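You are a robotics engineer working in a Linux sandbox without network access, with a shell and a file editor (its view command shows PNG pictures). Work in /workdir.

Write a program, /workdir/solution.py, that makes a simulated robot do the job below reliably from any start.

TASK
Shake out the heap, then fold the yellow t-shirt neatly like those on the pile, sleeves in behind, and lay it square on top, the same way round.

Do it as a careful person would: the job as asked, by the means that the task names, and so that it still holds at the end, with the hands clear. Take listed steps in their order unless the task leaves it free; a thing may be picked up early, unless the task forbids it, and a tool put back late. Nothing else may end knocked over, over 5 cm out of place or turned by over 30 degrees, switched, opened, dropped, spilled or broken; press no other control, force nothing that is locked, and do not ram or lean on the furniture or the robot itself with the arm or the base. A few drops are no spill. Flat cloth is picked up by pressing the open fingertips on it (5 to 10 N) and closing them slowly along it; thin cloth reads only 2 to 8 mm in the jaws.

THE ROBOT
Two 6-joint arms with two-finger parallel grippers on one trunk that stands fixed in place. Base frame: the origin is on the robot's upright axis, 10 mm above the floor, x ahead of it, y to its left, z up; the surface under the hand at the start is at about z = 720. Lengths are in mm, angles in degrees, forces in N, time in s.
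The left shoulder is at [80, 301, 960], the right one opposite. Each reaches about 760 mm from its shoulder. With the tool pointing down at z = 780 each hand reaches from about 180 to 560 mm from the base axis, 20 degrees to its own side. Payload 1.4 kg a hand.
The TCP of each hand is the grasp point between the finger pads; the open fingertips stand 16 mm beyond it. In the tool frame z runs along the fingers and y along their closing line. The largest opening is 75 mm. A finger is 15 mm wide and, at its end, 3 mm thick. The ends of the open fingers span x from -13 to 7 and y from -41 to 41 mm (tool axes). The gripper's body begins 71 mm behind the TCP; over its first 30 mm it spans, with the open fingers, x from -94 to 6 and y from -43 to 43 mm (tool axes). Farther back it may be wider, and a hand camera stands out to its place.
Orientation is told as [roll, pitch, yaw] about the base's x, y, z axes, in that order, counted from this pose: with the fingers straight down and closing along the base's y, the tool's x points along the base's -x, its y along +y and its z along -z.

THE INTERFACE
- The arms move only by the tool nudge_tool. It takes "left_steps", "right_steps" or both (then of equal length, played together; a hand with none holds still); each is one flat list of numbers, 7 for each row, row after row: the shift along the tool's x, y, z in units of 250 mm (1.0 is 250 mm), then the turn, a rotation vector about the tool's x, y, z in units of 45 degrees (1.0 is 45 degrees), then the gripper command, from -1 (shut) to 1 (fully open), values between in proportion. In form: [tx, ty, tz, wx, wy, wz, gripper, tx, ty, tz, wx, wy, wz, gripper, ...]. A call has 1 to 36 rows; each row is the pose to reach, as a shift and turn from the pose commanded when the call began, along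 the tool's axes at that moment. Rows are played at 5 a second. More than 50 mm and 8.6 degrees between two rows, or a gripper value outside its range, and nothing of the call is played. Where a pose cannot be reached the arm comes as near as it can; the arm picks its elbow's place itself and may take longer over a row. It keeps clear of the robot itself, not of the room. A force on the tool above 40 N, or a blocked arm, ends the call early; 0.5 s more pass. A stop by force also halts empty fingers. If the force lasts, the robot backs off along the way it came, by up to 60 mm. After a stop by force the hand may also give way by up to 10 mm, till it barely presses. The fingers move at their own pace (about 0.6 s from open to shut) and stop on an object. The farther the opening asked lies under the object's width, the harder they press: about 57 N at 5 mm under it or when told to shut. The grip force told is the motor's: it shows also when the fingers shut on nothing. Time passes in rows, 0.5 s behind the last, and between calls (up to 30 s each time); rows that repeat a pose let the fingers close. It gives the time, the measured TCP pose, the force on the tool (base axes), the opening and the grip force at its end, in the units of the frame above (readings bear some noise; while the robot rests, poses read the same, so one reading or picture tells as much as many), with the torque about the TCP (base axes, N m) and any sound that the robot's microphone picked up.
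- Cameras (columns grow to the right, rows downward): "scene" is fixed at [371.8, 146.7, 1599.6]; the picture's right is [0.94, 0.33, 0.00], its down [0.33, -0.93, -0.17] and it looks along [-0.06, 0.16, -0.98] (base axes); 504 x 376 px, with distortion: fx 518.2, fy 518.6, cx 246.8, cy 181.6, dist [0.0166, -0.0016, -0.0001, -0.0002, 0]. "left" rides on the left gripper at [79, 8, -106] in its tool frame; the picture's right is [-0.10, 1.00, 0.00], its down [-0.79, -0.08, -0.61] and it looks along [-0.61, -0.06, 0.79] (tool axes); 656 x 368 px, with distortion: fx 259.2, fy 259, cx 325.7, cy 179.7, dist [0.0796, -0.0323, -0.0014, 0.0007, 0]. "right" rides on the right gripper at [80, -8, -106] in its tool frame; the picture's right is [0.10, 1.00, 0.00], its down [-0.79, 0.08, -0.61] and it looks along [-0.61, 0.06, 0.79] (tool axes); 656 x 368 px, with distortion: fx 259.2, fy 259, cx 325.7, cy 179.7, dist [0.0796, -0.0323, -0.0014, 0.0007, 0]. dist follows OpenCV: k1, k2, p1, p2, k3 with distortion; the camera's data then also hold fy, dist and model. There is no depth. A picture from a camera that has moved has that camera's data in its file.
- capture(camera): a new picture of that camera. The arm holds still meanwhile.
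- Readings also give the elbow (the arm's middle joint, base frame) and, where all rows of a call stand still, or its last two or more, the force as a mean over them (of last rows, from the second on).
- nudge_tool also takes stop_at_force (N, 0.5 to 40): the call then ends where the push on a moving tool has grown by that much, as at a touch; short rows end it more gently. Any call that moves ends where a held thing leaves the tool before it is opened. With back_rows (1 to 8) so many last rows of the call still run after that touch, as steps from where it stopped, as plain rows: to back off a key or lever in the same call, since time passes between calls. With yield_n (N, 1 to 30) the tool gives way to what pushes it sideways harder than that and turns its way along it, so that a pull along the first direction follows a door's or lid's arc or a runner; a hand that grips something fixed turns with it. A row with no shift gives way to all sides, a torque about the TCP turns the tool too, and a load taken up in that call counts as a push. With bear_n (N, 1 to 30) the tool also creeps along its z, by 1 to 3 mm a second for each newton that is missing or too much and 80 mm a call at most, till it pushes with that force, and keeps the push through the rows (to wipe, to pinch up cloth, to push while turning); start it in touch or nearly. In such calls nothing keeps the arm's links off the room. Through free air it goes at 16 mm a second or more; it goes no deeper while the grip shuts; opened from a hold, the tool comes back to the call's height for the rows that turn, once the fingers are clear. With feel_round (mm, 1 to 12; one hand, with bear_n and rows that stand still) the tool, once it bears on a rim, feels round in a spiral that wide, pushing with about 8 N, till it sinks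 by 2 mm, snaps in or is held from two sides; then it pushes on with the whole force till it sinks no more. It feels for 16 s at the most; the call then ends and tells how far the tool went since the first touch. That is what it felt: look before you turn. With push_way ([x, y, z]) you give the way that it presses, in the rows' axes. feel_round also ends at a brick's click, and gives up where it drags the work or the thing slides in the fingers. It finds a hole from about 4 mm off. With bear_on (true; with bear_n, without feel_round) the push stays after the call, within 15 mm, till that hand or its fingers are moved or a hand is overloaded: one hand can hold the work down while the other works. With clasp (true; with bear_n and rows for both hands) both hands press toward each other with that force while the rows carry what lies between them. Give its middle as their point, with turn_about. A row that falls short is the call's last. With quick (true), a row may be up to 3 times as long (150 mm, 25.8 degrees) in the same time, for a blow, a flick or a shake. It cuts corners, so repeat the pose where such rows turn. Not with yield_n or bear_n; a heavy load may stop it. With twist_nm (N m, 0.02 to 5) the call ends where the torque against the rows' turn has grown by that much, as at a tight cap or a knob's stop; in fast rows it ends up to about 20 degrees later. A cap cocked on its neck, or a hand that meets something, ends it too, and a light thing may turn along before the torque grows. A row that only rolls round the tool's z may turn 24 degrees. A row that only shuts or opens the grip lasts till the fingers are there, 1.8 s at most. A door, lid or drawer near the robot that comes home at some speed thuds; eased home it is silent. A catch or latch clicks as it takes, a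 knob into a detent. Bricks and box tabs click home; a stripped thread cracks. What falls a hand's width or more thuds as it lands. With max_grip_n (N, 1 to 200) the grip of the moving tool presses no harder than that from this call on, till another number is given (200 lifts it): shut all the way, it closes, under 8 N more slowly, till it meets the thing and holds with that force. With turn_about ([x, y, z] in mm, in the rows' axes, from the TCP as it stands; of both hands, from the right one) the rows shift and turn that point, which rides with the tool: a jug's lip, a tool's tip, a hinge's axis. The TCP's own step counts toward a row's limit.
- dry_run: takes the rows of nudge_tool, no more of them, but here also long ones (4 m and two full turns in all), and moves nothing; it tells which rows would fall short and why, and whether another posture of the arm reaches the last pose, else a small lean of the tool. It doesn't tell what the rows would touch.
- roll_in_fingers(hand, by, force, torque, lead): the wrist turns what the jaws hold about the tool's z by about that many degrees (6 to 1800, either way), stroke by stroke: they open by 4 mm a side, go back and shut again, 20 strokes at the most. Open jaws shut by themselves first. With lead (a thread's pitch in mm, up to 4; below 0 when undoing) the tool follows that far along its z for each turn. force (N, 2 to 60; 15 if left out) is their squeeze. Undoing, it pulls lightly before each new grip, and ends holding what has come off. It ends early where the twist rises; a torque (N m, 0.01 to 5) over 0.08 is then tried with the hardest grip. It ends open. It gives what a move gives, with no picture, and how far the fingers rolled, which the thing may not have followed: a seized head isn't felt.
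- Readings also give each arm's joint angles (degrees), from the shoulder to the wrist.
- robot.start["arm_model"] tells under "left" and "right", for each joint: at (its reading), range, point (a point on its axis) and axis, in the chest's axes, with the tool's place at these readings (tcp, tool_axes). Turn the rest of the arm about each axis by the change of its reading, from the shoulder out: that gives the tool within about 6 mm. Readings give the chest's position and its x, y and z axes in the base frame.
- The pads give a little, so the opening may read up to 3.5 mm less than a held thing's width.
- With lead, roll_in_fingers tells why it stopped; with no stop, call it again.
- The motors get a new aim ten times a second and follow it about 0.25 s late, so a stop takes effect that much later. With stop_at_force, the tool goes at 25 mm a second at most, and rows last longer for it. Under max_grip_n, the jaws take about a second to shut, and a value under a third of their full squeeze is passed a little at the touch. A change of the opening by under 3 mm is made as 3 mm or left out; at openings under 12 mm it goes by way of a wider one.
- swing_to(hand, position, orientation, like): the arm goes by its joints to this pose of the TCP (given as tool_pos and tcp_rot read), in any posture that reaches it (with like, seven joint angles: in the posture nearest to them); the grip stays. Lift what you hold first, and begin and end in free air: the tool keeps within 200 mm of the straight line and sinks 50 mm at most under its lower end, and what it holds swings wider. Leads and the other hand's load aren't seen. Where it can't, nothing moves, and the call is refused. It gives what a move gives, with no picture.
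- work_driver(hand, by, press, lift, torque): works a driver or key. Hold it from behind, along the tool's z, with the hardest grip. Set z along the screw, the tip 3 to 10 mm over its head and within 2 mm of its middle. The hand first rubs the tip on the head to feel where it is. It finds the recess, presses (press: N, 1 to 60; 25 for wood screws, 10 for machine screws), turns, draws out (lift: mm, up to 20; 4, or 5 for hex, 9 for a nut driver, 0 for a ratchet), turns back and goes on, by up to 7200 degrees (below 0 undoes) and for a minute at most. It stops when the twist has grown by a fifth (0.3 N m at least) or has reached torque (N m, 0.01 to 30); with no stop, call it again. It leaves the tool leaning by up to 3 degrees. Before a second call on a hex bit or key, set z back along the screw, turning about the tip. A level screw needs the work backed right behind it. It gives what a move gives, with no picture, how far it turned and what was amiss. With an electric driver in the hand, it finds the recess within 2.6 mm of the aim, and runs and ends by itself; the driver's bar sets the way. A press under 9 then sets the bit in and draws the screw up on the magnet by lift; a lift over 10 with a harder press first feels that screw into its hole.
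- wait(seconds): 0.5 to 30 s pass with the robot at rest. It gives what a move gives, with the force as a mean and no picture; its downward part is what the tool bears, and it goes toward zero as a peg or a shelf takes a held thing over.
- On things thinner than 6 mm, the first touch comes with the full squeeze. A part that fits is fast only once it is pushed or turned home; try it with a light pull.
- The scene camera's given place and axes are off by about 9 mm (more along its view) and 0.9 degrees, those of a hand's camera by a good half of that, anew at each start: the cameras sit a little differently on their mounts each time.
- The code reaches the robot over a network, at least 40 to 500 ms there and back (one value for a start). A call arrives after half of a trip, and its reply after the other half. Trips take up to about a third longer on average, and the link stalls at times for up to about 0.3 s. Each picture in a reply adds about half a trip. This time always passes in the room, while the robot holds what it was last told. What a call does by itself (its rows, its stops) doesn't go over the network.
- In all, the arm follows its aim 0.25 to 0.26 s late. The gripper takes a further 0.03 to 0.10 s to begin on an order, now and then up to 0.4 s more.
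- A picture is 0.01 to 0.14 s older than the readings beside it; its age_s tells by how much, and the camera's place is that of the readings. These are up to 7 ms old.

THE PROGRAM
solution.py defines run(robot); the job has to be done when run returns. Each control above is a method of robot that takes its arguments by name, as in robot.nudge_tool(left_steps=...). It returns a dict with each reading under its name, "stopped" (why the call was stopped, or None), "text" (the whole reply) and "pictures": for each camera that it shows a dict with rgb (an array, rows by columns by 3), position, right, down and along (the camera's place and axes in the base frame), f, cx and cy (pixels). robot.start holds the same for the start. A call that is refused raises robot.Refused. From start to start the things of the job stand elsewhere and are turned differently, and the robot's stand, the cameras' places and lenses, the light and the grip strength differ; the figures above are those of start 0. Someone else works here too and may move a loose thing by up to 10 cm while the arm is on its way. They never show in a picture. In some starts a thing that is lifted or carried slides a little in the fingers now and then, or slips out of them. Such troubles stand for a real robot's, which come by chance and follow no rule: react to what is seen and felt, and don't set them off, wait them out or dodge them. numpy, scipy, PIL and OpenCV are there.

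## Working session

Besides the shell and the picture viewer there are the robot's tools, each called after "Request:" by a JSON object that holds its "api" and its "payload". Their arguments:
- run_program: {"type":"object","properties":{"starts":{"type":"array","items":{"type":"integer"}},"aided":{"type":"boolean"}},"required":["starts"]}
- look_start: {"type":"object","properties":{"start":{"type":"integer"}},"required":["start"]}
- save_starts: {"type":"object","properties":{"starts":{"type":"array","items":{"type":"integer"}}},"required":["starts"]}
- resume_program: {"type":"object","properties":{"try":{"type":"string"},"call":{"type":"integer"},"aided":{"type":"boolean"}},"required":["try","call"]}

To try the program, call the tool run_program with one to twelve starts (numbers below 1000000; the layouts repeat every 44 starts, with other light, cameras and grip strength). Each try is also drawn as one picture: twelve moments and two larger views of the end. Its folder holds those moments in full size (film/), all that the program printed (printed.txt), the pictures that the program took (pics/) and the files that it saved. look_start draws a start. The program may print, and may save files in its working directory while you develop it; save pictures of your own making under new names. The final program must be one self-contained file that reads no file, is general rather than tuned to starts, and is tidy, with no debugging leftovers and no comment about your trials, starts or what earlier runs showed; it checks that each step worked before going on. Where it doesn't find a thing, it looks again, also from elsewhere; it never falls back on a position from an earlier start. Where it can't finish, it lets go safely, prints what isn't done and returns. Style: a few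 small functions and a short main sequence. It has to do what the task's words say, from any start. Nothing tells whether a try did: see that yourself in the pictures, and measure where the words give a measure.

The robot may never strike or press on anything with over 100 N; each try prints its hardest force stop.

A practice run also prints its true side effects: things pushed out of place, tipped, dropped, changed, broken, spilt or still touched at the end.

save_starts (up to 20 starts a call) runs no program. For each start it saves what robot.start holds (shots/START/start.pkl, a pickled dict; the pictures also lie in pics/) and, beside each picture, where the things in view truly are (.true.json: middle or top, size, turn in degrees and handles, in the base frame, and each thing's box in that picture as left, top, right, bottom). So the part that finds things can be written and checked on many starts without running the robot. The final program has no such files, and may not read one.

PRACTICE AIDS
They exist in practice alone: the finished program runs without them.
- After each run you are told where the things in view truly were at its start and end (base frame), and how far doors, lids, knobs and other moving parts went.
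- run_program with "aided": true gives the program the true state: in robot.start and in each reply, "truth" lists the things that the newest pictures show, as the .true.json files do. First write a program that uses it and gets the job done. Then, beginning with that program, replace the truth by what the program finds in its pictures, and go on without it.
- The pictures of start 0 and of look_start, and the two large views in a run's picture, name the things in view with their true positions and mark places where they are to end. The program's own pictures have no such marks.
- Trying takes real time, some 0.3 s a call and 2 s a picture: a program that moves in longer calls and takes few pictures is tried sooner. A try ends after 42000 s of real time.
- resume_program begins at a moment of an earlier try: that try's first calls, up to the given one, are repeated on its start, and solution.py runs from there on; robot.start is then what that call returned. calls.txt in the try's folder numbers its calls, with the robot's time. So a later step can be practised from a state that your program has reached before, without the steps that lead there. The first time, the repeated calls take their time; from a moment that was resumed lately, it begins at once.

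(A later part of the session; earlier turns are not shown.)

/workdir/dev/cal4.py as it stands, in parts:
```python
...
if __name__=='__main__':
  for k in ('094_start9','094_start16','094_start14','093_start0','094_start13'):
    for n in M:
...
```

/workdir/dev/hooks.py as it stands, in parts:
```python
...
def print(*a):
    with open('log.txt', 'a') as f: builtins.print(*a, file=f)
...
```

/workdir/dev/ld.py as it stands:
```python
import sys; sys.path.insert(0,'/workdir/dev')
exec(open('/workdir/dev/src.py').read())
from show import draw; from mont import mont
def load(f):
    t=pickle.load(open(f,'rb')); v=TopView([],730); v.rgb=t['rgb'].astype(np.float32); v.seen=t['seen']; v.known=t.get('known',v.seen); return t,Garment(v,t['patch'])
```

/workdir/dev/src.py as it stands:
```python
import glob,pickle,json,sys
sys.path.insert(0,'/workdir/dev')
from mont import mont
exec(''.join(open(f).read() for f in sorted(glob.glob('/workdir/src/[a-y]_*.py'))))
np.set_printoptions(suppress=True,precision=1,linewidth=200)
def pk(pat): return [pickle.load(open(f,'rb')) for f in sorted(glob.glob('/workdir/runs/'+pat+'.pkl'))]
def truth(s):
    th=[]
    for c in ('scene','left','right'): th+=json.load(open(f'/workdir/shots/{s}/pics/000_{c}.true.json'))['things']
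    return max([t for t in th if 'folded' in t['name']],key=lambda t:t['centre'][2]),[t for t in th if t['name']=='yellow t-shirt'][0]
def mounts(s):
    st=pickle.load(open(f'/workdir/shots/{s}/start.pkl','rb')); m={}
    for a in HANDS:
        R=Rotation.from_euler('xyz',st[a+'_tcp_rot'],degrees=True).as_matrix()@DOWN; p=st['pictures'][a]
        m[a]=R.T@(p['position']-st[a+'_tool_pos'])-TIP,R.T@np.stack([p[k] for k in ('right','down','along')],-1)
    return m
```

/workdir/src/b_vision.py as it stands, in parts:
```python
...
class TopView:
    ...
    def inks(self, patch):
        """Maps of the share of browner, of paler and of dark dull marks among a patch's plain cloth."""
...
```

View /workdir/view/a.png

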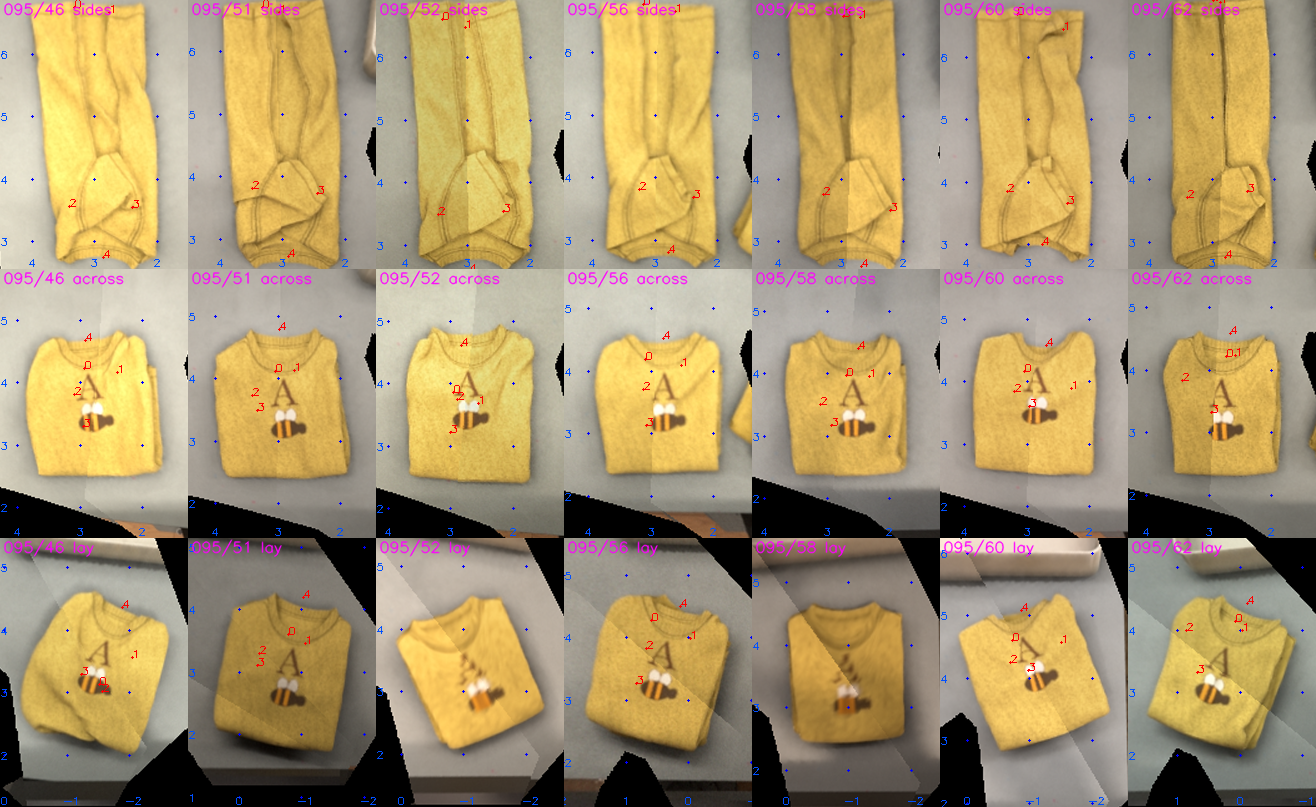

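```bash
cd /workdir && for d in runs/095*; do grep -h ^TRUE $d/log.txt | sed "s/^/${d#runs/095_start} /" | cut -c1-210; done; echo; for s in 58 52 46; do echo == $s; grep -A22 '^hang' runs/095_start$s/log.txt | grep -v -E 'File|\^\^|raise|Trace' | cut -c1-200; done; python3 dev/flaps.py 095 4
```

```text
46 TRUE corners [[-86, -108], [105, -72], [98, 82], [-117, 80]] own [[-22, -11, 1], [37, -45, 4], [-31, -21, 6], [-19, 21, 1], [103, 3, 1]] top 65.0 0.3
46 TRUE corners [[-96, -109], [105, -73], [98, 79], [-120, 78]] own [[-22, -13, 3], [37, -45, 4], [-31, -22, 5], [-20, 20, 1], [104, 2, 1]] top 39.0 0.3
46 TRUE corners [[-99, -111], [107, -74], [97, 79], [-120, 78]] own [[-22, -14, 3], [37, -45, 4], [-31, -22, 5], [-19, 19, 1], [105, 1, 1]] top 37.0 0.31
51 TRUE corners [[-101, -105], [88, -91], [79, 101], [-114, 84]] own [[42, 0, 7], [33, -28, 10], [3, 41, 23], [-15, 37, 15], [103, -7, 1]] top 43.0 0.3
51 TRUE corners [[-107, -104], [91, -91], [77, 101], [-115, 84]] own [[42, 0, 8], [34, -29, 9], [3, 39, 23], [-16, 37, 15], [104, -8, 1]] top 33.0 0.3
51 TRUE corners [[-109, -105], [98, -85], [77, 101], [-116, 83]] own [[42, 0, 8], [34, -29, 9], [2, 39, 23], [-16, 37, 15], [105, -9, 1]] top 32.0 0.31
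56 TRUE corners [[-109, -67], [88, -87], [103, 90], [-88, 108]] own [[74, 27, 15], [54, -30, 9], [28, 34, 15], [-27, 42, 9], [102, -7, 2]] top 41.0 0.28
56 TRUE corners [[-114, -65], [87, -87], [104, 93], [-90, 106]] own [[75, 32, 12], [54, -30, 9], [28, 36, 14], [-27, 43, 8], [102, -7, 2]] top 32.0 0.29
56 TRUE corners [[-114, -65], [86, -88], [103, 93], [-90, 108]] own [[75, 33, 10], [54, -30, 9], [29, 36, 13], [-28, 43, 9], [103, -7, 2]] top 30.0 0.3
60 TRUE corners [[-114, 84], [-97, -101], [97, -74], [85, 102]] own [[43, 20, 11], [20, -50, 14], [12, 36, 22], [-9, 10, 5], [82, -5, 2]] top 50.0 0.27
60 TRUE corners [[-115, 84], [-101, -100], [99, -75], [86, 99]] own [[43, 20, 10], [19, -52, 12], [11, 35, 23], [-9, 10, 5], [84, -7, 1]] top 43.0 0.28
60 TRUE corners [[-114, 85], [-102, -101], [101, -72], [81, 100]] own [[43, 20, 10], [18, -53, 12], [10, 33, 24], [-10, 9, 5], [85, -6, 1]] top 35.0 0.28
62 TRUE corners [[-106, -67], [92, -69], [101, 83], [-101, 99]] own [[63, 5, 9], [58, -9, 8], [25, 75, 28], [-29, 39, 16], [97, -3, 2]] top 43.0 0.26
62 TRUE corners [[-107, -67], [92, -70], [101, 85], [-108, 96]] own [[65, 5, 9], [58, -9, 8], [27, 76, 23], [-30, 39, 14], [98, -4, 2]] top 41.0 0.27
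62 TRUE corners [[-107, -67], [109, -54], [99, 88], [-106, 98]] own [[65, 6, 8], [56, -9, 7], [26, 75, 23], [-31, 37, 14], [99, -2, 2]] top 40.0 0.27

== 58
hang 143 length 227
VAR bite 37
[256 t=375 w=1509] L [383 346  61] l0 e[ 2  2 -1] g75.0 R [380 192  55] l23 e[ -6  -6 -10] g74.5 
[257 t=380 w=1555] L [380 327  13] l-1 e[-1 -2  1] g8.3 R [388 214  15] l2 e[2 2 2] g9.2 
[260] own [[396, 270, 743], [392, 239, 742], [348, 309, 758], [317, 294, 744], [440, 261, 732]] open 0.24 top 45
[261 t=384 w=1610] L [328 326 228] l30 e[-3 -7 -1] g8.3 R [336 209 227] l31 e[ 1  4 -2] g9.1 
[262 t=389 w=1680] L [247 -49 237] l33 e[ 0 -9  8] g8.3 R [ 248 -163  230] l30 e[-4  5  1] g9.1 
[263 t=391 w=1703] L [248 -50 210] l33 e[  2 -10  11] g8.3 R [ 249 -164  204] l31 e[-2  4  5] g9.1 
[264] own [[270, -105, 933], [258, -140, 936], [207, -64, 939], [195, -74, 903], [303, -120, 948]] open 0.19 top 251
[265 t=392 w=1721] L [249 -51 201] l33 e[-134  -15  146] g8.3 R [ 250 -164  203] l31 e[-131   -1  150] g9.1  right hand out of reach, approached as far as the arm can: row 1 (row 1: the arm would meet
    try: main(Spy(robot))
    stage(rig, name, pile); shirt = STAGES[name](rig, shirt, pile)
    carry(rig, way(goal, [(max(hang * f, first), top + 28 + (hang - 35) * g, lean * g) for f, g in ((0.1, 1), (0.4, 0.82), (0.68, 0.58), (0.9, 0.28), (1.06, 0))]
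                   + [(hang + 2, top + 12, 0)]), step=15)
== 52
hang 155 length 249
VAR bite 32
[247 t=355 w=1403] L [402 353  61] l-0 e[-1  0 -1] g74.6 R [400 179  57] l27 e[ 1 -6 -8] g74.9 
[248 t=361 w=1440] L [400 335  13] l-1 e[-3 -3  1] g8.2 R [399 197  10] l2 e[ 0 -3 -2] g0.0 
[251] own [[388, 304, 734], [372, 261, 733], [378, 297, 731], [324, 307, 740], [463, 293, 725]] open 0.29 top 48
[252 t=368 w=1501] R [400 206   9] l5 e[ 0 -2 -4] g1.7 
[254] own [[388, 304, 734], [372, 261, 733], [377, 297, 732], [324, 307, 740], [463, 294, 725]] open 0.29 top 48
[255 t=373 w=1554] R [401 201   8] l4 e[  0 -14  -4] g6.3 stopped in row 22 (right hand): the force on the tool passed its limit at 40 N (the readings are from after the stop); the commanded pose is n
    try: main(Spy(robot))
    stage(rig, name, pile); shirt = STAGES[name](rig, shirt, pile)
    scoop(rig, packet, u, side_edges(shirt, packet, u), V('bite', 32, 37), 0.3, 6.3)
    rig.move({hand: [stance(edge, OPEN, h=40, rows=3), dict(h=12), dict(h=1, rows=2), dict(press=5, rows=3),
                     *[stance(edge, grip, h=1, rows=2) for grip in (55, 38, 25, 14, 0, 0)], dict(h=12, press=0)]
== 46
hang 143 length 227
VAR bite 37
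[258 t=382 w=1483] L [389 365  61] l-0 e[ 0  1 -1] g75.0 R [401 198  54] l25 e[  1  -3 -11] g74.8 
[259 t=388 w=1519] L [388 347  12] l-1 e[-3 -3  0] g7.3 R [401 213   8] l3 e[ 1 -2 -4] g6.9 
[262] own [[423, 296, 734], [418, 244, 733], [382, 310, 733], [333, 294, 733], [469, 297, 726]] open 0.27 top 51
[263 t=392 w=1564] L [338 350 232] l30 e[-2 -2  0] g7.1 R [349 205 225] l31 e[-1 -1 -8] g6.9 
[264 t=397 w=1622] L [270 -41 233] l31 e[-3 -2  1] g7.1 R [ 210 -170  236] l32 e[1 1 4] g6.9 
[265 t=399 w=1645] L [273 -41 204] l32 e[ 0 -2  2] g7.1 R [ 209 -169  205] l31 e[1 1 3] g6.9 
[266] own [[314, -150, 767], [243, -165, 912], [244, -142, 839], [240, -77, 877], [309, -125, 917]] open 0.22 top 245
[267 t=404 w=1704] L [ 395 -100   53] l1 e[ 1 -3  1] g7.1 R [ 332 -230   53] l1 e[2 0 1] g6.9 
[268] own [[313, -151, 768], [354, -208, 769], [301, -156, 772], [330, -123, 767], [432, -188, 767]] open 0.29 top 112
[269 t=407 w=1730] L [419 -47 131] l2 e[-1 -2 -4] g40.3 R [ 305 -283  131] l-0 e[ 0 -1 -4] g39.8 
[270 t=410 w=1732] L [221 646 217] l10 e[-9  6 -5] g75.0 
[271 t=412 w=1733] R [ 424 -120  342] l-18 e[-3  0 -4] g74.5 
[273 t=414 w=1734] R [350 -11 348] l-18 e[-3  4  1] g74.5 
[274] survey lay area 42092 print 0.300 ([[315, -149], [356, -205], [302, -155], [331, -121], [436, -187]], 0.3, 108)
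TRUE corners [[-86, -108], [105, -72], [98, 82], [-117, 80]] own [[-22, -11, 1], [37, -45, 4], [-31, -21, 6], [-19, 21, 1], [103, 3, 1]] top 65.0 0.3
[275 t=416 w=1736] R [ 343 -195  108] l0 e[ 3 -1  3] g74.5 
[276 t=419 w=1750] R [ 337 -196  101] l-0 e[-3 -1 -4] g74.5 
[277 t=420 w=1752] R [ 375 -120  108] l0 e[0 2 3] g74.5 
[278 t=423 w=1765] R [ 374 -122  103] l-0 e[-1  0 -2] g74.5 
[279 t=424 w=1766] R [ 290 -166  107] l-0 e[-1  4  2] g74.5 
[280 t=426 w=1785] R [ 288 -170  105] l-0 e[-3  1 -1] g74.5 
```

View /workdir/view/a.png

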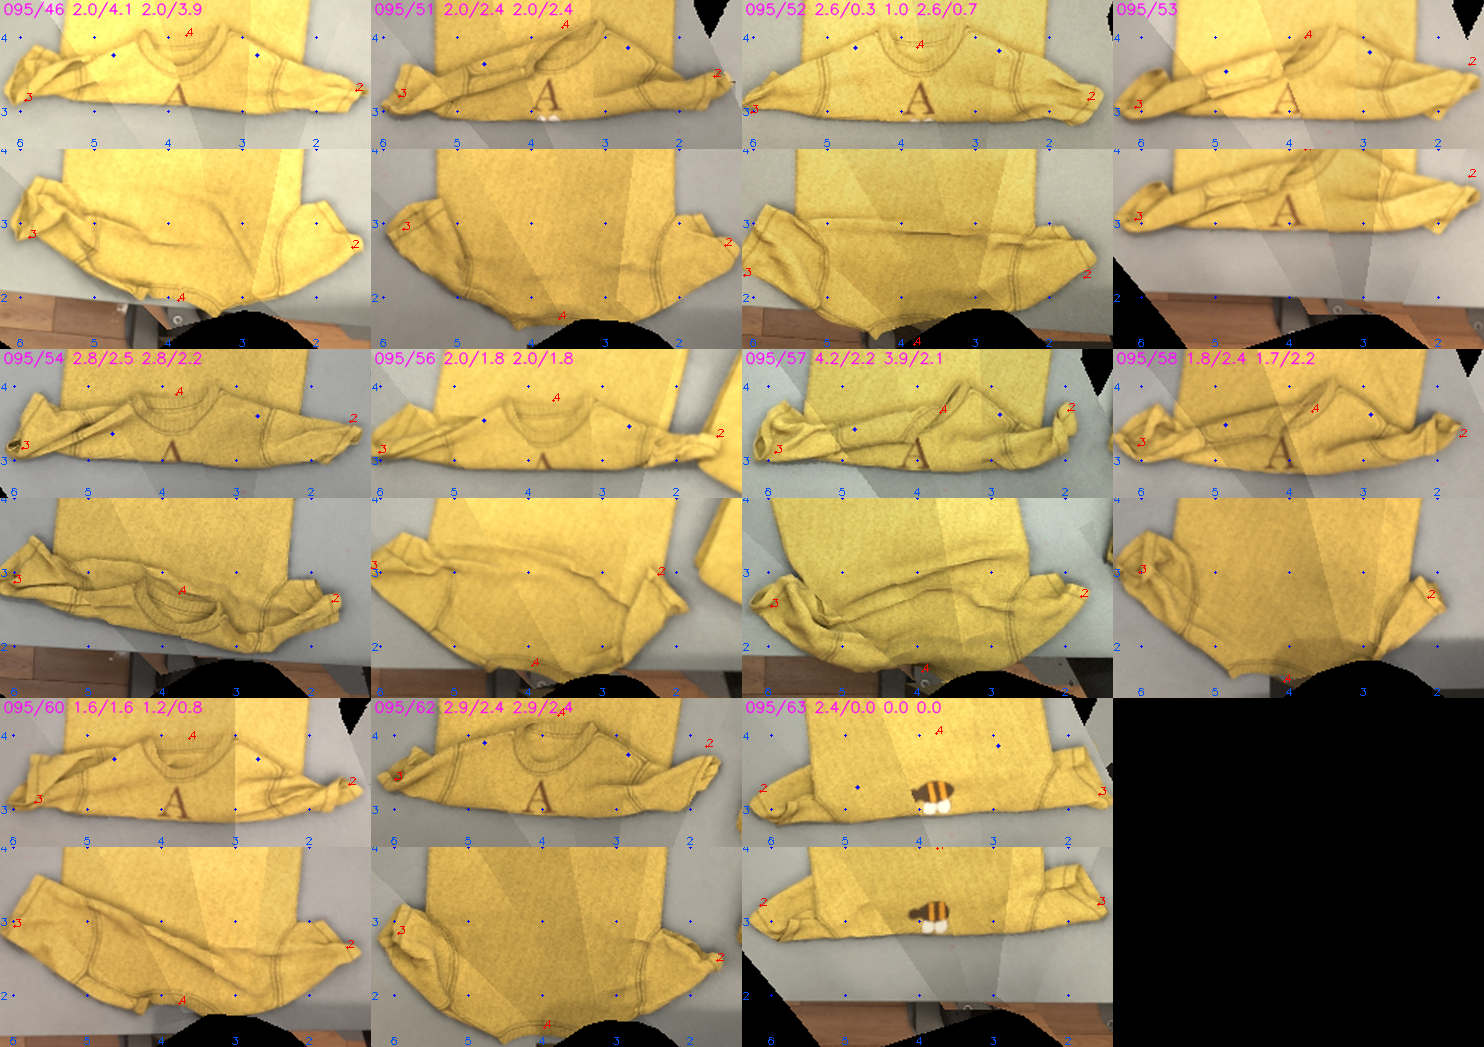

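```bash
cd /workdir && grep -h 'would meet' runs/095_start58/log.txt | cut -c100-600; echo; grep -n -E 'span|survey|laid' runs/095_start63/log.txt | cut -c1-170; ls runs/095_start63/*.top; cat dev/ld.py; cat dev/fake.py | head -60; ls dev; du -sh runs; df -h /workdir | tail -1; nproc
```

```text
50] g9.1  right hand out of reach, approached as far as the arm can: row 1 (row 1: the arm would meet the robot's body; short by 9.0 mm and 0.0 degrees)

35:[59] survey cal area 39212 print 0.341 ([[472, 253], [464, 325], [567, 381], [391, 278], [492, 416]], 0.2, 105)
41:[66] survey cal area 28660 print 0.000 ([[472, 253], [464, 325], [567, 381], [391, 278], [492, 416]], 0.2, 105)
63:[89] survey spread area 28832 print 0.000 ([[472, 253], [464, 325], [567, 381], [391, 278], [492, 416]], 0.2, 110)
72:span 460
76:[100] survey spread area 35116 print 0.132 ([[258, 348], [251, 642], [440, 659], [477, 275], [404, 497]], 0.53, 131)
85:[112] survey spread area 106908 print 0.082 ([[610, 253], [574, 571], [324, 615], [321, 157], [403, 378]], 0.72, 30)
87:laid off [-17.  -7.] 5
105:[133] survey spread area 105500 print 0.087 ([[595, 249], [564, 570], [322, 615], [323, 159], [399, 376]], 0.7, 27)
runs/095_start63/059_cal.top
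runs/095_start63/066_cal.top
runs/095_start63/089_spread.top
runs/095_start63/100_spread.top
runs/095_start63/112_spread.top
runs/095_start63/133_spread.top
import sys; sys.path.insert(0,'/workdir/dev')
exec(open('/workdir/dev/src.py').read())
from show import draw; from mont import mont
def load(f):
    t=pickle.load(open(f,'rb')); v=TopView([],730); v.rgb=t['rgb'].astype(np.float32); v.seen=t['seen']; v.known=t.get('known',v.seen); return t,Garment(v,t['patch'])
"""kinematic stand-in: python3 dev/fake.py <<E code using rig E"""
import sys,io,contextlib; sys.path.insert(0,'/workdir/dev')
import colfit as CF
exec(open('/workdir/dev/src.py').read())
BALLS=np.load('/workdir/dev/balls.npy')
class Fake:
    class Refused(Exception): pass
    def __init__(s,n=2):
        s.start=pickle.load(open(f'/workdir/shots/{n}/start.pkl','rb')); s.r=dict(s.start); s.m=mounts(n); s.verbose=1; s.t=0
    def pose(s,a):
        R=Rotation.from_euler('xyz',s.r[a+'_tcp_rot'],degrees=True).as_matrix()@DOWN; return np.array(s.r[a+'_tool_pos']),R
    def swing_to(s,**k): return s.r
    def capture(s,camera):
        p,R=s.pose(camera); o,C=s.m[camera]; C=R@C
        return {'pictures':{camera:dict(s.start['pictures'][camera],position=p+R@(TIP+o),right=C[:,0],down=C[:,1],along=C[:,2])}}
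    def nudge_tool(s,quick=False,**k):
        P0={a:s.pose(a) for a in HANDS}; G=[]; low=[]; near=[]; ln={a:[] for a in HANDS}
        for i in range(len(next(iter(k.values())))//7):
            for a in HANDS:
                if a+'_steps' in k:
                    r=np.array(k[a+'_steps'][7*i:7*i+7]); p,R=P0[a]; p=p+R@r[:3]*250; R=R@Rotation.from_rotvec(r[3:6]*45,degrees=True).as_matrix(); q,Q=s.pose(a)
                    assert length(p-q)<(150 if quick else 50) and np.degrees(Rotation.from_matrix(Q.T@R).magnitude())<(25.8 if quick else 8.6)
                    s.r[a+'_tool_pos']=p; s.r[a+'_tcp_rot']=Rotation.from_matrix(R@DOWN).as_euler('xyz',degrees=True); s.r[a+'_gripper_width']=max(7,(r[6]+1)*37.5)
                    c=p+R@(TIP+LENS); low.append(c[2]-730); near.append(min(c[0],p[0]-23) if abs(p[1])<520 and min(c[2],p[2])<900 else 999); ln[a].append(-Rotation.from_matrix(R@DOWN).as_euler('ZYX',degrees=True)[1])
            P=[s.pose(a) for a in HANDS]
            G.append(CF.gap(BALLS,np.array([[np.vstack([p+R@TIP,R.T,CF.chain(a,p+R@TIP,R)]) for a,(p,R) in zip(HANDS,P)]]))[0])
        s.t+=.2*len(G)+.7
        if s.verbose or min(G)<15 or min(near)<192 or min(low)<35: print(f'rows {len(G)} gap {min(G):.0f}@{np.argmin(G)} camh {min(low):.0f} camx {min(near):.0f}',*[f'{a[0]} {s.pose(a)[0].round()} lean {min(v):.0f}..{max(v):.0f}' for a,v in ln.items() if v])
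        return s.r
hands=snap=checkpoint=keep=lambda *a,**k:0
V=lambda n,*o:o[-1]
robot=Fake(); rig=Rig(robot)
def rect(box):
    v=TopView([],730); return Garment(v,box.covers(v.xy))
if __name__=='__main__': exec(sys.stdin.read())
balls.npy
cal2.py
cal3.py
cal4.py
calcheck.py
caldata.pkl
caldata2.pkl
calfit.py
chain.py
colfit.py
fake.py
film.py
flaps.py
grid.py
handover.py
hem.py
hooks.py
l2.sh
last.sh
ld.py
lib.py
main.py
mk.sh
mk2.sh
mont.py
nth.py
pinches.py
seq.py
show.py
show.sh
src.py
stereo.py
sub.py
sum.sh
tickets
tops.py
tp.py
truth.py
tv.py
vis.py
7.0G	runs
/dev/vda        252G  8.5G   73G  11% /
2
```

```bash
cd /workdir && cat > /tmp/f.py <<'E'
exec(open('dev/ld.py').read())
import glob,re
ims=[]
for d in sorted(glob.glob('runs/09[345]_*')):
    L=open(d+'/log.txt').read()
    m=re.search(r'span \d+\n(?:.*\n){1,5}?\[(\d+)\] survey spread area (\d+) print (\S+)',L)
    if not m: continue
    f=f'{d}/{int(m[1]):03d}_spread.top'
    try: t,g=load(f)
    except Exception as e: continue
    a,b,c=g.view.inks(g.patch)
    print(d[5:],m[2],'print %.3f dark %.3f'%(np.minimum(a,b).max(),c.max()),g.mark, g.view.xy[np.unravel_index(c.argmax(),c.shape)])
    if d.endswith(('63','52')) or d.endswith(('093_start0','093_start4','095_start54','093_start17')):
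        im=t['rgb'][20:260,320:620][::-1,::-1,::-1].copy(); cv2.putText(im,d[5:],(3,14),0,.5,(255,0,255)); ims.append(im)
cv2.imwrite('view/a.png',np.vstack([np.hstack(ims[:3]),np.hstack(ims[3:6])]))
E
python3 /tmp/f.py
```

```text
093_start0 41036 print 0.103 dark 0.304 [446. 622.] [500. 470.]
093_start1 34416 print 0.235 dark 0.016 [440. 640.] [436. 630.]
093_start11 40172 print 0.203 dark 0.295 [502. 482.] [488. 470.]
093_start12 33448 print 0.014 dark 0.004 [486. 620.] [552. 650.]
093_start15 40820 print 0.073 dark 0.279 [508. 466.] [500. 458.]
093_start17 38884 print 0.201 dark 0.360 [514. 474.] [498. 466.]
093_start2 34512 print 0.026 dark 0.000 [474. 578.] [ 120. -480.]
093_start3 43636 print 0.261 dark 0.374 [502. 476.] [496. 450.]
093_start4 47088 print 0.235 dark 0.032 [500. 480.] [494. 496.]
093_start5 41900 print 0.249 dark 0.081 [494. 480.] [488. 468.]
094_start10 39632 print 0.012 dark 0.013 [476. 572.] [490. 474.]
094_start12 34000 print 0.010 dark 0.013 [466. 604.] [486. 442.]
094_start13 37532 print 0.000 dark 0.011 [ 120. -480.] [556. 636.]
094_start14 44276 print 0.023 dark 0.004 [454. 354.] [450. 352.]
094_start16 38676 print 0.042 dark 0.013 [482. 594.] [566. 650.]
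094_start18 43008 print 0.011 dark 0.000 [514. 600.] [ 120. -480.]
094_start19 32820 print 0.041 dark 0.000 [488. 592.] [ 120. -480.]
094_start6 41756 print 0.282 dark 0.358 [484. 496.] [484. 464.]
094_start7 42524 print 0.000 dark 0.004 [ 120. -480.] [490. 478.]
094_start8 46748 print 0.130 dark 0.436 [540. 442.] [522. 434.]
094_start9 43964 print 0.017 dark 0.024 [518. 454.] [578. 648.]
095_start46 36956 print 0.001 dark 0.004 [508. 618.] [500. 474.]
095_start51 40576 print 0.030 dark 0.004 [562. 628.] [478. 472.]
095_start52 44816 print 0.297 dark 0.373 [502. 436.] [492. 422.]
095_start53 47152 print 0.000 dark 0.000 [ 120. -480.] [ 120. -480.]
095_start54 41624 print 0.000 dark 0.000 [ 120. -480.] [ 120. -480.]
095_start56 40800 print 0.004 dark 0.000 [466. 610.] [ 120. -480.]
095_start57 40832 print 0.022 dark 0.004 [524. 632.] [544. 650.]
095_start58 36856 print 0.001 dark 0.013 [478. 594.] [474. 498.]
095_start60 38972 print 0.027 dark 0.004 [506. 588.] [490. 474.]
095_start62 44160 print 0.011 dark 0.004 [548. 624.] [560. 632.]
095_start63 35116 print 0.132 dark 0.008 [480. 616.] [564. 642.]
```

View /workdir/view/a.png

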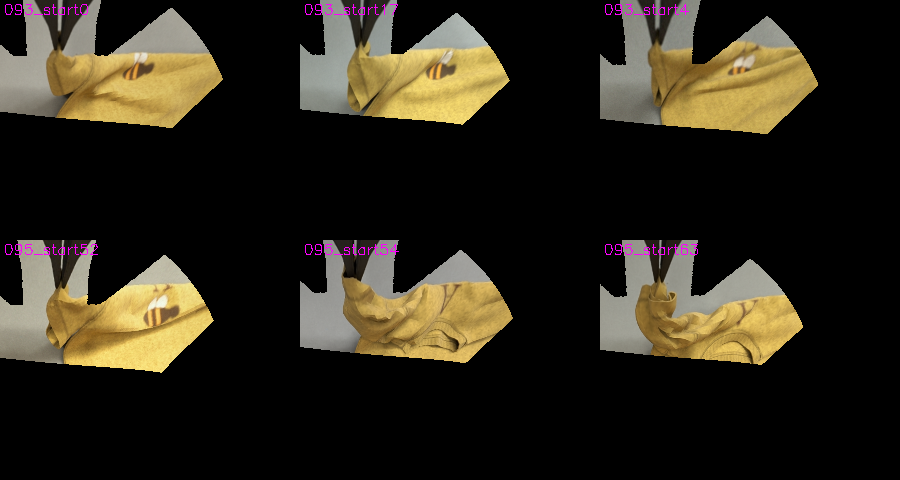

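```bash
cd /workdir && cat > /tmp/f.py <<'E'
exec(open('dev/ld.py').read())
import glob,re
ims=[]
for d in sorted(glob.glob('runs/09[0-5]_*')+glob.glob('runs/08[89]_*')):
    L=open(d+'/log.txt').read()
    m=re.search(r'span \d+\n(?:.*\n){1,5}?\[(\d+)\] survey spread area (\d+) print (\S+)',L)
    if not m: continue
    f=f'{d}/{int(m[1]):03d}_spread.top'
    try: t,g=load(f)
    except Exception as e: continue
    A=int(d.split('start')[1])%44 in (0,1,3,4,5,6,8,11,15,17)
    a,b,c=g.view.inks(g.patch&(g.view.xy[...,1]<550))
    print('A' if A else 'B',d[5:].replace('_start','/'),'%.2f %.2f %.2f %.2f'%(a.max(),b.max(),np.minimum(a,b).max(),c.max()),end=' | ')
    if A and '090' not in d:
        im=t['rgb'][130:250,400:590][::-1,::-1,::-1].copy(); cv2.putText(im,d[5:],(3,14),0,.5,(255,0,255)); ims.append(im)
ims=ims[-15:]
cv2.imwrite('view/a.png',np.vstack([np.hstack(ims[i:i+5]) for i in range(0,len(ims)//5*5,5)]))
E
python3 /tmp/f.py
```

```text
Traceback (most recent call last):
  File "/tmp/f.py", line 5, in <module>
    L=open(d+'/log.txt').read()
      ~~~~^^^^^^^^^^^^^^
FileNotFoundError: [Errno 2] No such file or directory: 'runs/088_start0/log.txt'
```

View /workdir/view/a.png

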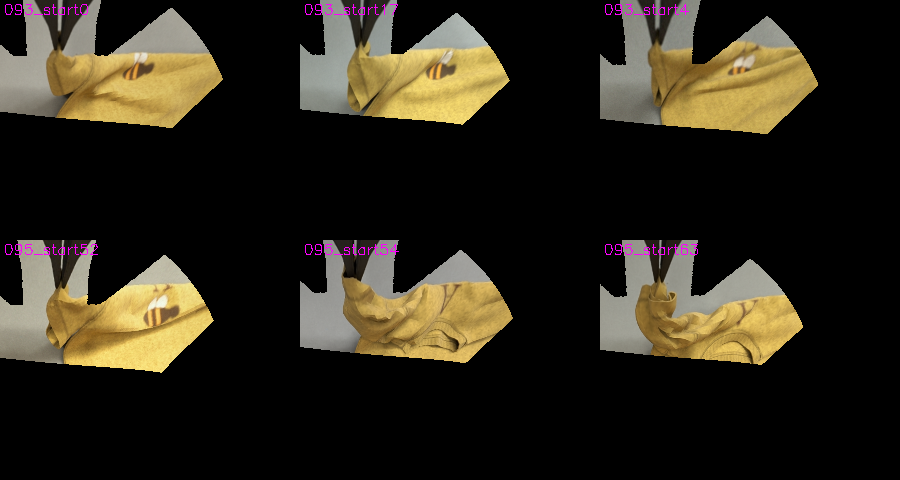

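```bash
cd /workdir && sed -i "s#glob.glob('runs/09\[0-5\]_\*')+glob.glob('runs/08\[89\]_\*')#[f[:-8] for f in glob.glob('runs/09*/log.txt')]#" /tmp/f.py && python3 /tmp/f.py
```

```text
A 091/0 0.35 0.44 0.14 0.16 | A 091/1 0.74 0.43 0.27 0.21 | A 091/11 0.53 0.17 0.15 0.36 | A 091/15 0.58 0.15 0.15 0.39 | A 091/17 0.35 0.03 0.03 0.35 | A 091/3 0.41 0.36 0.26 0.34 | A 091/4 0.59 0.01 0.01 0.45 | A 091/5 0.40 0.24 0.17 0.05 | A 091/6 0.18 0.44 0.18 0.01 | A 091/8 0.50 0.50 0.28 0.34 | A 092/0 0.57 0.23 0.21 0.28 | A 092/1 0.58 0.48 0.32 0.26 | A 092/11 0.52 0.30 0.25 0.36 | B 092/12 0.44 0.00 0.00 0.01 | A 092/15 0.32 0.28 0.20 0.04 | A 092/17 0.50 0.42 0.27 0.23 | B 092/2 0.05 0.00 0.00 0.02 | A 092/3 0.53 0.24 0.20 0.33 | A 092/4 0.48 0.52 0.33 0.28 | A 092/5 0.56 0.44 0.30 0.30 | A 092/6 0.42 0.46 0.27 0.30 | A 092/8 0.47 0.48 0.20 0.34 | A 093/0 0.65 0.02 0.02 0.29 | A 093/1 0.53 0.44 0.22 0.12 | A 093/11 0.53 0.25 0.20 0.31 | B 093/12 0.07 0.00 0.00 0.00 | A 093/15 0.24 0.23 0.07 0.28 | A 093/17 0.56 0.26 0.20 0.36 | B 093/2 0.19 0.00 0.00 0.00 | A 093/3 0.51 0.45 0.29 0.36 | A 093/4 0.34 0.51 0.24 0.04 | A 093/5 0.37 0.46 0.29 0.09 | B 094/10 0.06 0.00 0.00 0.01 | B 094/12 0.27 0.00 0.00 0.04 | B 094/13 0.09 0.00 0.00 0.00 | B 094/14 0.08 0.04 0.03 0.00 | B 094/16 0.02 0.00 0.00 0.00 | B 094/18 0.14 0.00 0.00 0.00 | B 094/19 0.15 0.00 0.00 0.00 | A 094/6 0.51 0.41 0.31 0.36 | B 094/7 0.16 0.00 0.00 0.00 | A 094/8 0.53 0.14 0.12 0.43 | B 094/9 0.11 0.08 0.05 0.04 | B 095/46 0.10 0.00 0.00 0.00 | B 095/51 0.05 0.02 0.02 0.00 | A 095/52 0.61 0.44 0.32 0.33 | B 095/53 0.10 0.00 0.00 0.00 | B 095/54 0.06 0.00 0.00 0.00 | B 095/56 0.07 0.00 0.00 0.00 | B 095/57 0.39 0.00 0.00 0.01 | B 095/58 0.05 0.00 0.00 0.01 | B 095/60 0.44 0.00 0.00 0.00 | B 095/62 0.04 0.01 0.00 0.00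 | B 095/63 0.08 0.00 0.00 0.01 | 
```

View /workdir/view/a.png

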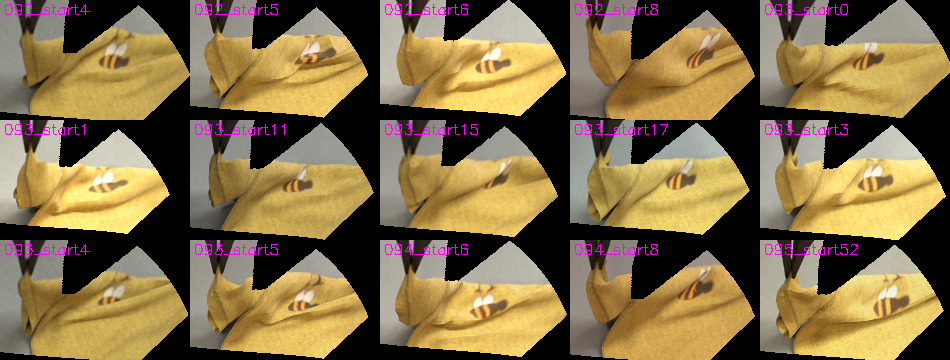

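```bash
cd /workdir && cat dev/hem.py; python3 dev/hem.py 095; python3 dev/stereo.py 095 across 4; ls runs/095_start52/*hand.png | tail -5
```

```text
import sys,re,glob,numpy as np
for d in sum([sorted(glob.glob(f'/workdir/runs/{r}_*')) for r in sys.argv[1].split(',')],[]):
    t=open(d+'/log.txt').read()
    for m in re.finditer(r'\n[^\n]*\nBOX sides([^\n]*).*?BOX across([^\n]*)',t,re.S):
        o=d[-11:].replace('_start','/').strip('/')
        for l in m[0].split('\n'):
            k=re.search(r'(\[\[.*\]\])',l)
            if k: a=np.array(eval(k[1]))[:,:2]; h=a[:2].mean(0); o+=f' | {h[0]:.0f},{h[1]:.0f} n{a[4,0]}'
        print(o,re.findall(r'\[([^\]]*)\]',m[1])[1],'->',re.findall(r'\[([^\]]*)\]',m[2])[1],*[x for x in re.findall(r'VAR (?:press|taut|both) (\S+)',m[0])])
095/46 | 671,304 n274 | 610,332 n457 | 484,332 n332 | 487,331 n450 | 407,271 n370 | 419,268 n467 406. 172. -> 216. 204.
095/51 | 667,319 n273 | 622,338 n465 | 493,346 n334 | 500,340 n468 | 404,293 n364 | 412,290 n479 417. 170. -> 223. 199.
095/52 | 656,322 n259 | 610,333 n439 | 478,322 n299 | 480,320 n439 | 366,276 n323 | 378,276 n462 414. 178. -> 235. 194.
095/56 | 672,293 n280 | 634,297 n447 | 505,310 n312 | 506,308 n448 | 404,284 n342 | 414,280 n452 404. 171. -> 209. 190.
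095/58 | 659,282 n260 | 622,280 n428 | 496,276 n302 | 497,276 n435 | 391,256 n329 | 396,251 n441 412. 162. -> 212. 184.
095/60 | 656,281 n300 | 609,292 n434 | 484,305 n308 | 491,300 n444 | 392,265 n345 | 402,267 n459 380. 168. -> 211. 188.
095/62 | 686,292 n276 | 655,290 n461 | 533,304 n336 | 534,304 n465 | 418,284 n346 | 422,264 n459 424. 154. -> 214. 174.
095/46 across h[10, 22, 32, 72]
095/51 across h[14, 26, 30, 34]
095/52 across h[10, 22, 30, 32]
095/56 across h[20, 28, 36, 40]
095/58 across h[14, 22, 30, 34]
095/60 across h[20, 28, 38, 42]
095/62 across h[24, 32, 42, 46]
runs/095_start52/120_r.hand.png
runs/095_start52/151_l.hand.png
runs/095_start52/249_l.hand.png
runs/095_start52/250_r.hand.png
runs/095_start52/253_r.hand.png
```

View /workdir/view/b.png

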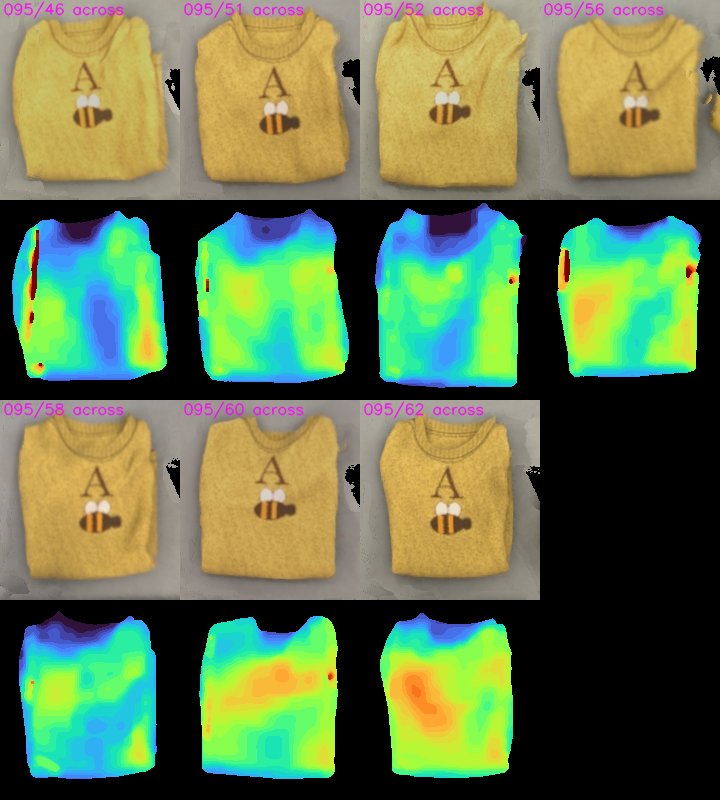

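```bash
cd /workdir && python3 - <<'E'
import cv2,numpy as np,glob
fs=['runs/095_start52/249_l.hand.png','runs/095_start52/250_r.hand.png','runs/095_start52/253_r.hand.png']+sorted(glob.glob('runs/095_start46/*hand.png'))[-2:]
a=np.hstack([cv2.imread(f) for f in fs])
s=[cv2.imread(f) for f in sorted(glob.glob('runs/095_start52/*scoop_scene.png'))]
b=np.hstack(s); b=cv2.copyMakeBorder(b,0,0,0,a.shape[1]-b.shape[1],0)
cv2.imwrite('view/a.png',np.vstack([a,b]))
E
grep -h -E '^fit' runs/095_start*/log.txt | cut -c1-230; sed -n '/^flap/,+8p' runs/095_start52/log.txt | cut -c1-130; for s in 46 51 56 58 60 62; do grep -A3 '^hang' runs/095_start$s/log.txt | tail -1 | cut -c1-130; done
```

```text
fit 0.75 [-0.   0.1 -0.4 -0.9  0.6  2.2 -7.7  3.4 -0.9 -0.1 -0.2 -0.  -5.5 -1.7 -0.5] [-0.  -0.1  0.1  2.1  1.3  0.3  7.7 -3.4  0.9  0.   0.6 -0.   0.3 -0.  -4.2] [ 300.5 -134.3  763.4]
fit 0.85 [ 0.   0.4  0.3  2.3 -2.7 -4.1  1.6  3.5 -0.1 -0.2 -0.1  0.1  6.8 -1.3 -4.4] [-0.  -0.4  0.4  2.3  0.1  0.6 -1.6 -3.5  0.1  0.1  0.5 -0.   1.1  0.5 -0.2] [267.9 -62.3 762.3]
fit 0.8 [ 0.1  0.1 -0.2 -0.7 -2.8  6.1 14.5  8.3 -3.2 -0.5 -0.1 -0.1  4.1  2.3 -1.9] [  0.   -0.2  -0.2  -6.1   0.6   2.7 -14.5  -8.3   3.2   0.2  -0.3   0.    5.6  -4.9 -10.2] [ 299.  -125.5  761.6]
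fit 1.48 [ 0.1 -0.2 -0.5  5.8 -1.1  0.6  9.2  9.2 -1.5  0.2  0.5  0.  -0.1 -1.3 -2.8] [-0.   0.3  0.   0.4  1.4 -2.5 -9.2 -9.2  1.5 -0.1 -0.2  0.1 -3.5 -3.9 -3. ] [353.6 -76.  758.4]
fit 1.05 [ 0.   0.5  0.   1.5 -1.   1.   3.7  4.5 -1.   0.2 -0.   0.  -7.9 -3.6  4.4] [-0.  -0.2  0.2  0.1  0.6 -0.2 -3.7 -4.4  1.   0.1  0.3 -0.1 -6.6  5.   8.2] [ 338.1 -103.4  772.5]
fit 0.71 [  0.   -0.2   0.    1.8   0.3   0.5   4.1   3.9   2.3   0.    0.2  -0.    8.8   0.7 -14.1] [ 0.  -0.1 -0.1 -0.1  0.6 -2.6 -4.1 -3.9 -2.3 -0.   0.1  0.   7.8  1.9  1. ] [323.7  71.  767.1]
fit 0.9 [ 0.   0.1  0.2  1.6 -1.3 -0.1  8.6  6.5 -0.4  0.5 -0.   0.  -0.9 -2.8 -6.3] [ 0.   0.2 -0.1 -2.1  0.8 -4.3 -8.6 -6.5  0.4  0.1  0.   0.   4.1  1.  -5.7] [346.1  39.8 772.4]
fit 0.72 [ 0.  -0.  -0.8  0.2  3.4 -2.8  5.1  2.1 -1.2 -0.4  0.   0.  -0.6  2.2 -5.5] [ 0.  -0.7 -0.3 -3.2  1.3 -6.4 -5.1 -2.1  1.3  0.1 -0.2 -0.   0.2  8.  -5.2] [316.6 -98.4 769.9]
fit 0.92 [-0.   0.4 -0.3 -0.5 -0.3 -1.4 -5.9  2.1 -1.4 -0.4 -0.3  0.   3.8 -0.6 -3.5] [-0.   0.7  0.2  1.7 -0.3 -0.9  5.9 -2.1  1.4 -0.8  0.1 -0.   1.8  3.4  3.8] [ 381.9 -111.9  765.8]
fit 0.69 [ 0.  -0.1 -0.4  3.  -2.1  1.9 -0.7  6.5 -0.5  0.8 -0.2  0.  -3.1 -5.5 -6.3] [-0.  -0.2 -0.   2.7  1.4  6.8  0.7 -6.5  0.5 -0.  -0.4 -0.1  2.2  1.  -1.6] [297.5  32.9 767. ]
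fit 1.01 [-0.   0.  -0.2  0.7  1.7 -0.7 -2.6 -1.  -0.4  0.3 -0.3  0.  -2.2  0.3  3. ] [-0.  -0.3  0.1  1.5 -0.8 -0.8  2.6  1.   0.4 -0.5  0.   0.   5.9 -0.3 -5.9] [341.2 -17.8 763.7]
flap left 122 99 [386.4 461.6]
flap right 122 100 [381.9 267.7]
[115 t=143 w=496] L [385 462  50] l25 e[-1  0  0] g26.1 R [379 267  48] l41 e[-3  0 -3] g25.7 
[116 t=147 w=533] L [384 460  14] l25 e[-2 -2 -2] g2.6 R [381 270  16] l42 e[-1  3 -3] g0.3 
[118 t=151 w=576] R [371 271  17] l41 e[ 1  3 -2] g1.0 
[121 t=156 w=613] L [188 470  14] l12 e[ 0 -3  1] g2.6 R [188 270  24] l41 e[0 3 6] g0.7 
starting afresh: the cloth slipped out
[122 t=157 w=626] L [186 472  30] l11 e[-2 -2 -1] g50.2 R [185 269  30] l41 e[-3  2  0] g49.5 
[123 t=159 w=640] L [231 638 222] l10 e[ 1 -2  0] g74.9 
[259 t=388 w=1519] L [388 347  12] l-1 e[-3 -3  0] g7.3 R [401 213   8] l3 e[ 1 -2 -4] g6.9 
[249 t=434 w=1620] L [377 364  14] l-1 e[-3 -5  1] g6.6 R [391 237  14] l9 e[1 2 1] g6.6 
[278 t=427 w=1692] L [370 354  14] l-1 e[-3 -4  2] g7.6 R [378 219  13] l1 e[ 1 -1  0] g7.2 
[257 t=380 w=1555] L [380 327  13] l-1 e[-1 -2  1] g8.3 R [388 214  15] l2 e[2 2 2] g9.2 
[269 t=384 w=1527] L [386 351  13] l-1 e[-3 -3  1] g6.8 R [386 225  13] l-1 e[1 1 1] g5.0 
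[274 t=390 w=1548] L [374 330  14] l-1 e[-2 -6  2] g8.4 R [380 227  16] l1 e[2 2 4] g7.0 
```

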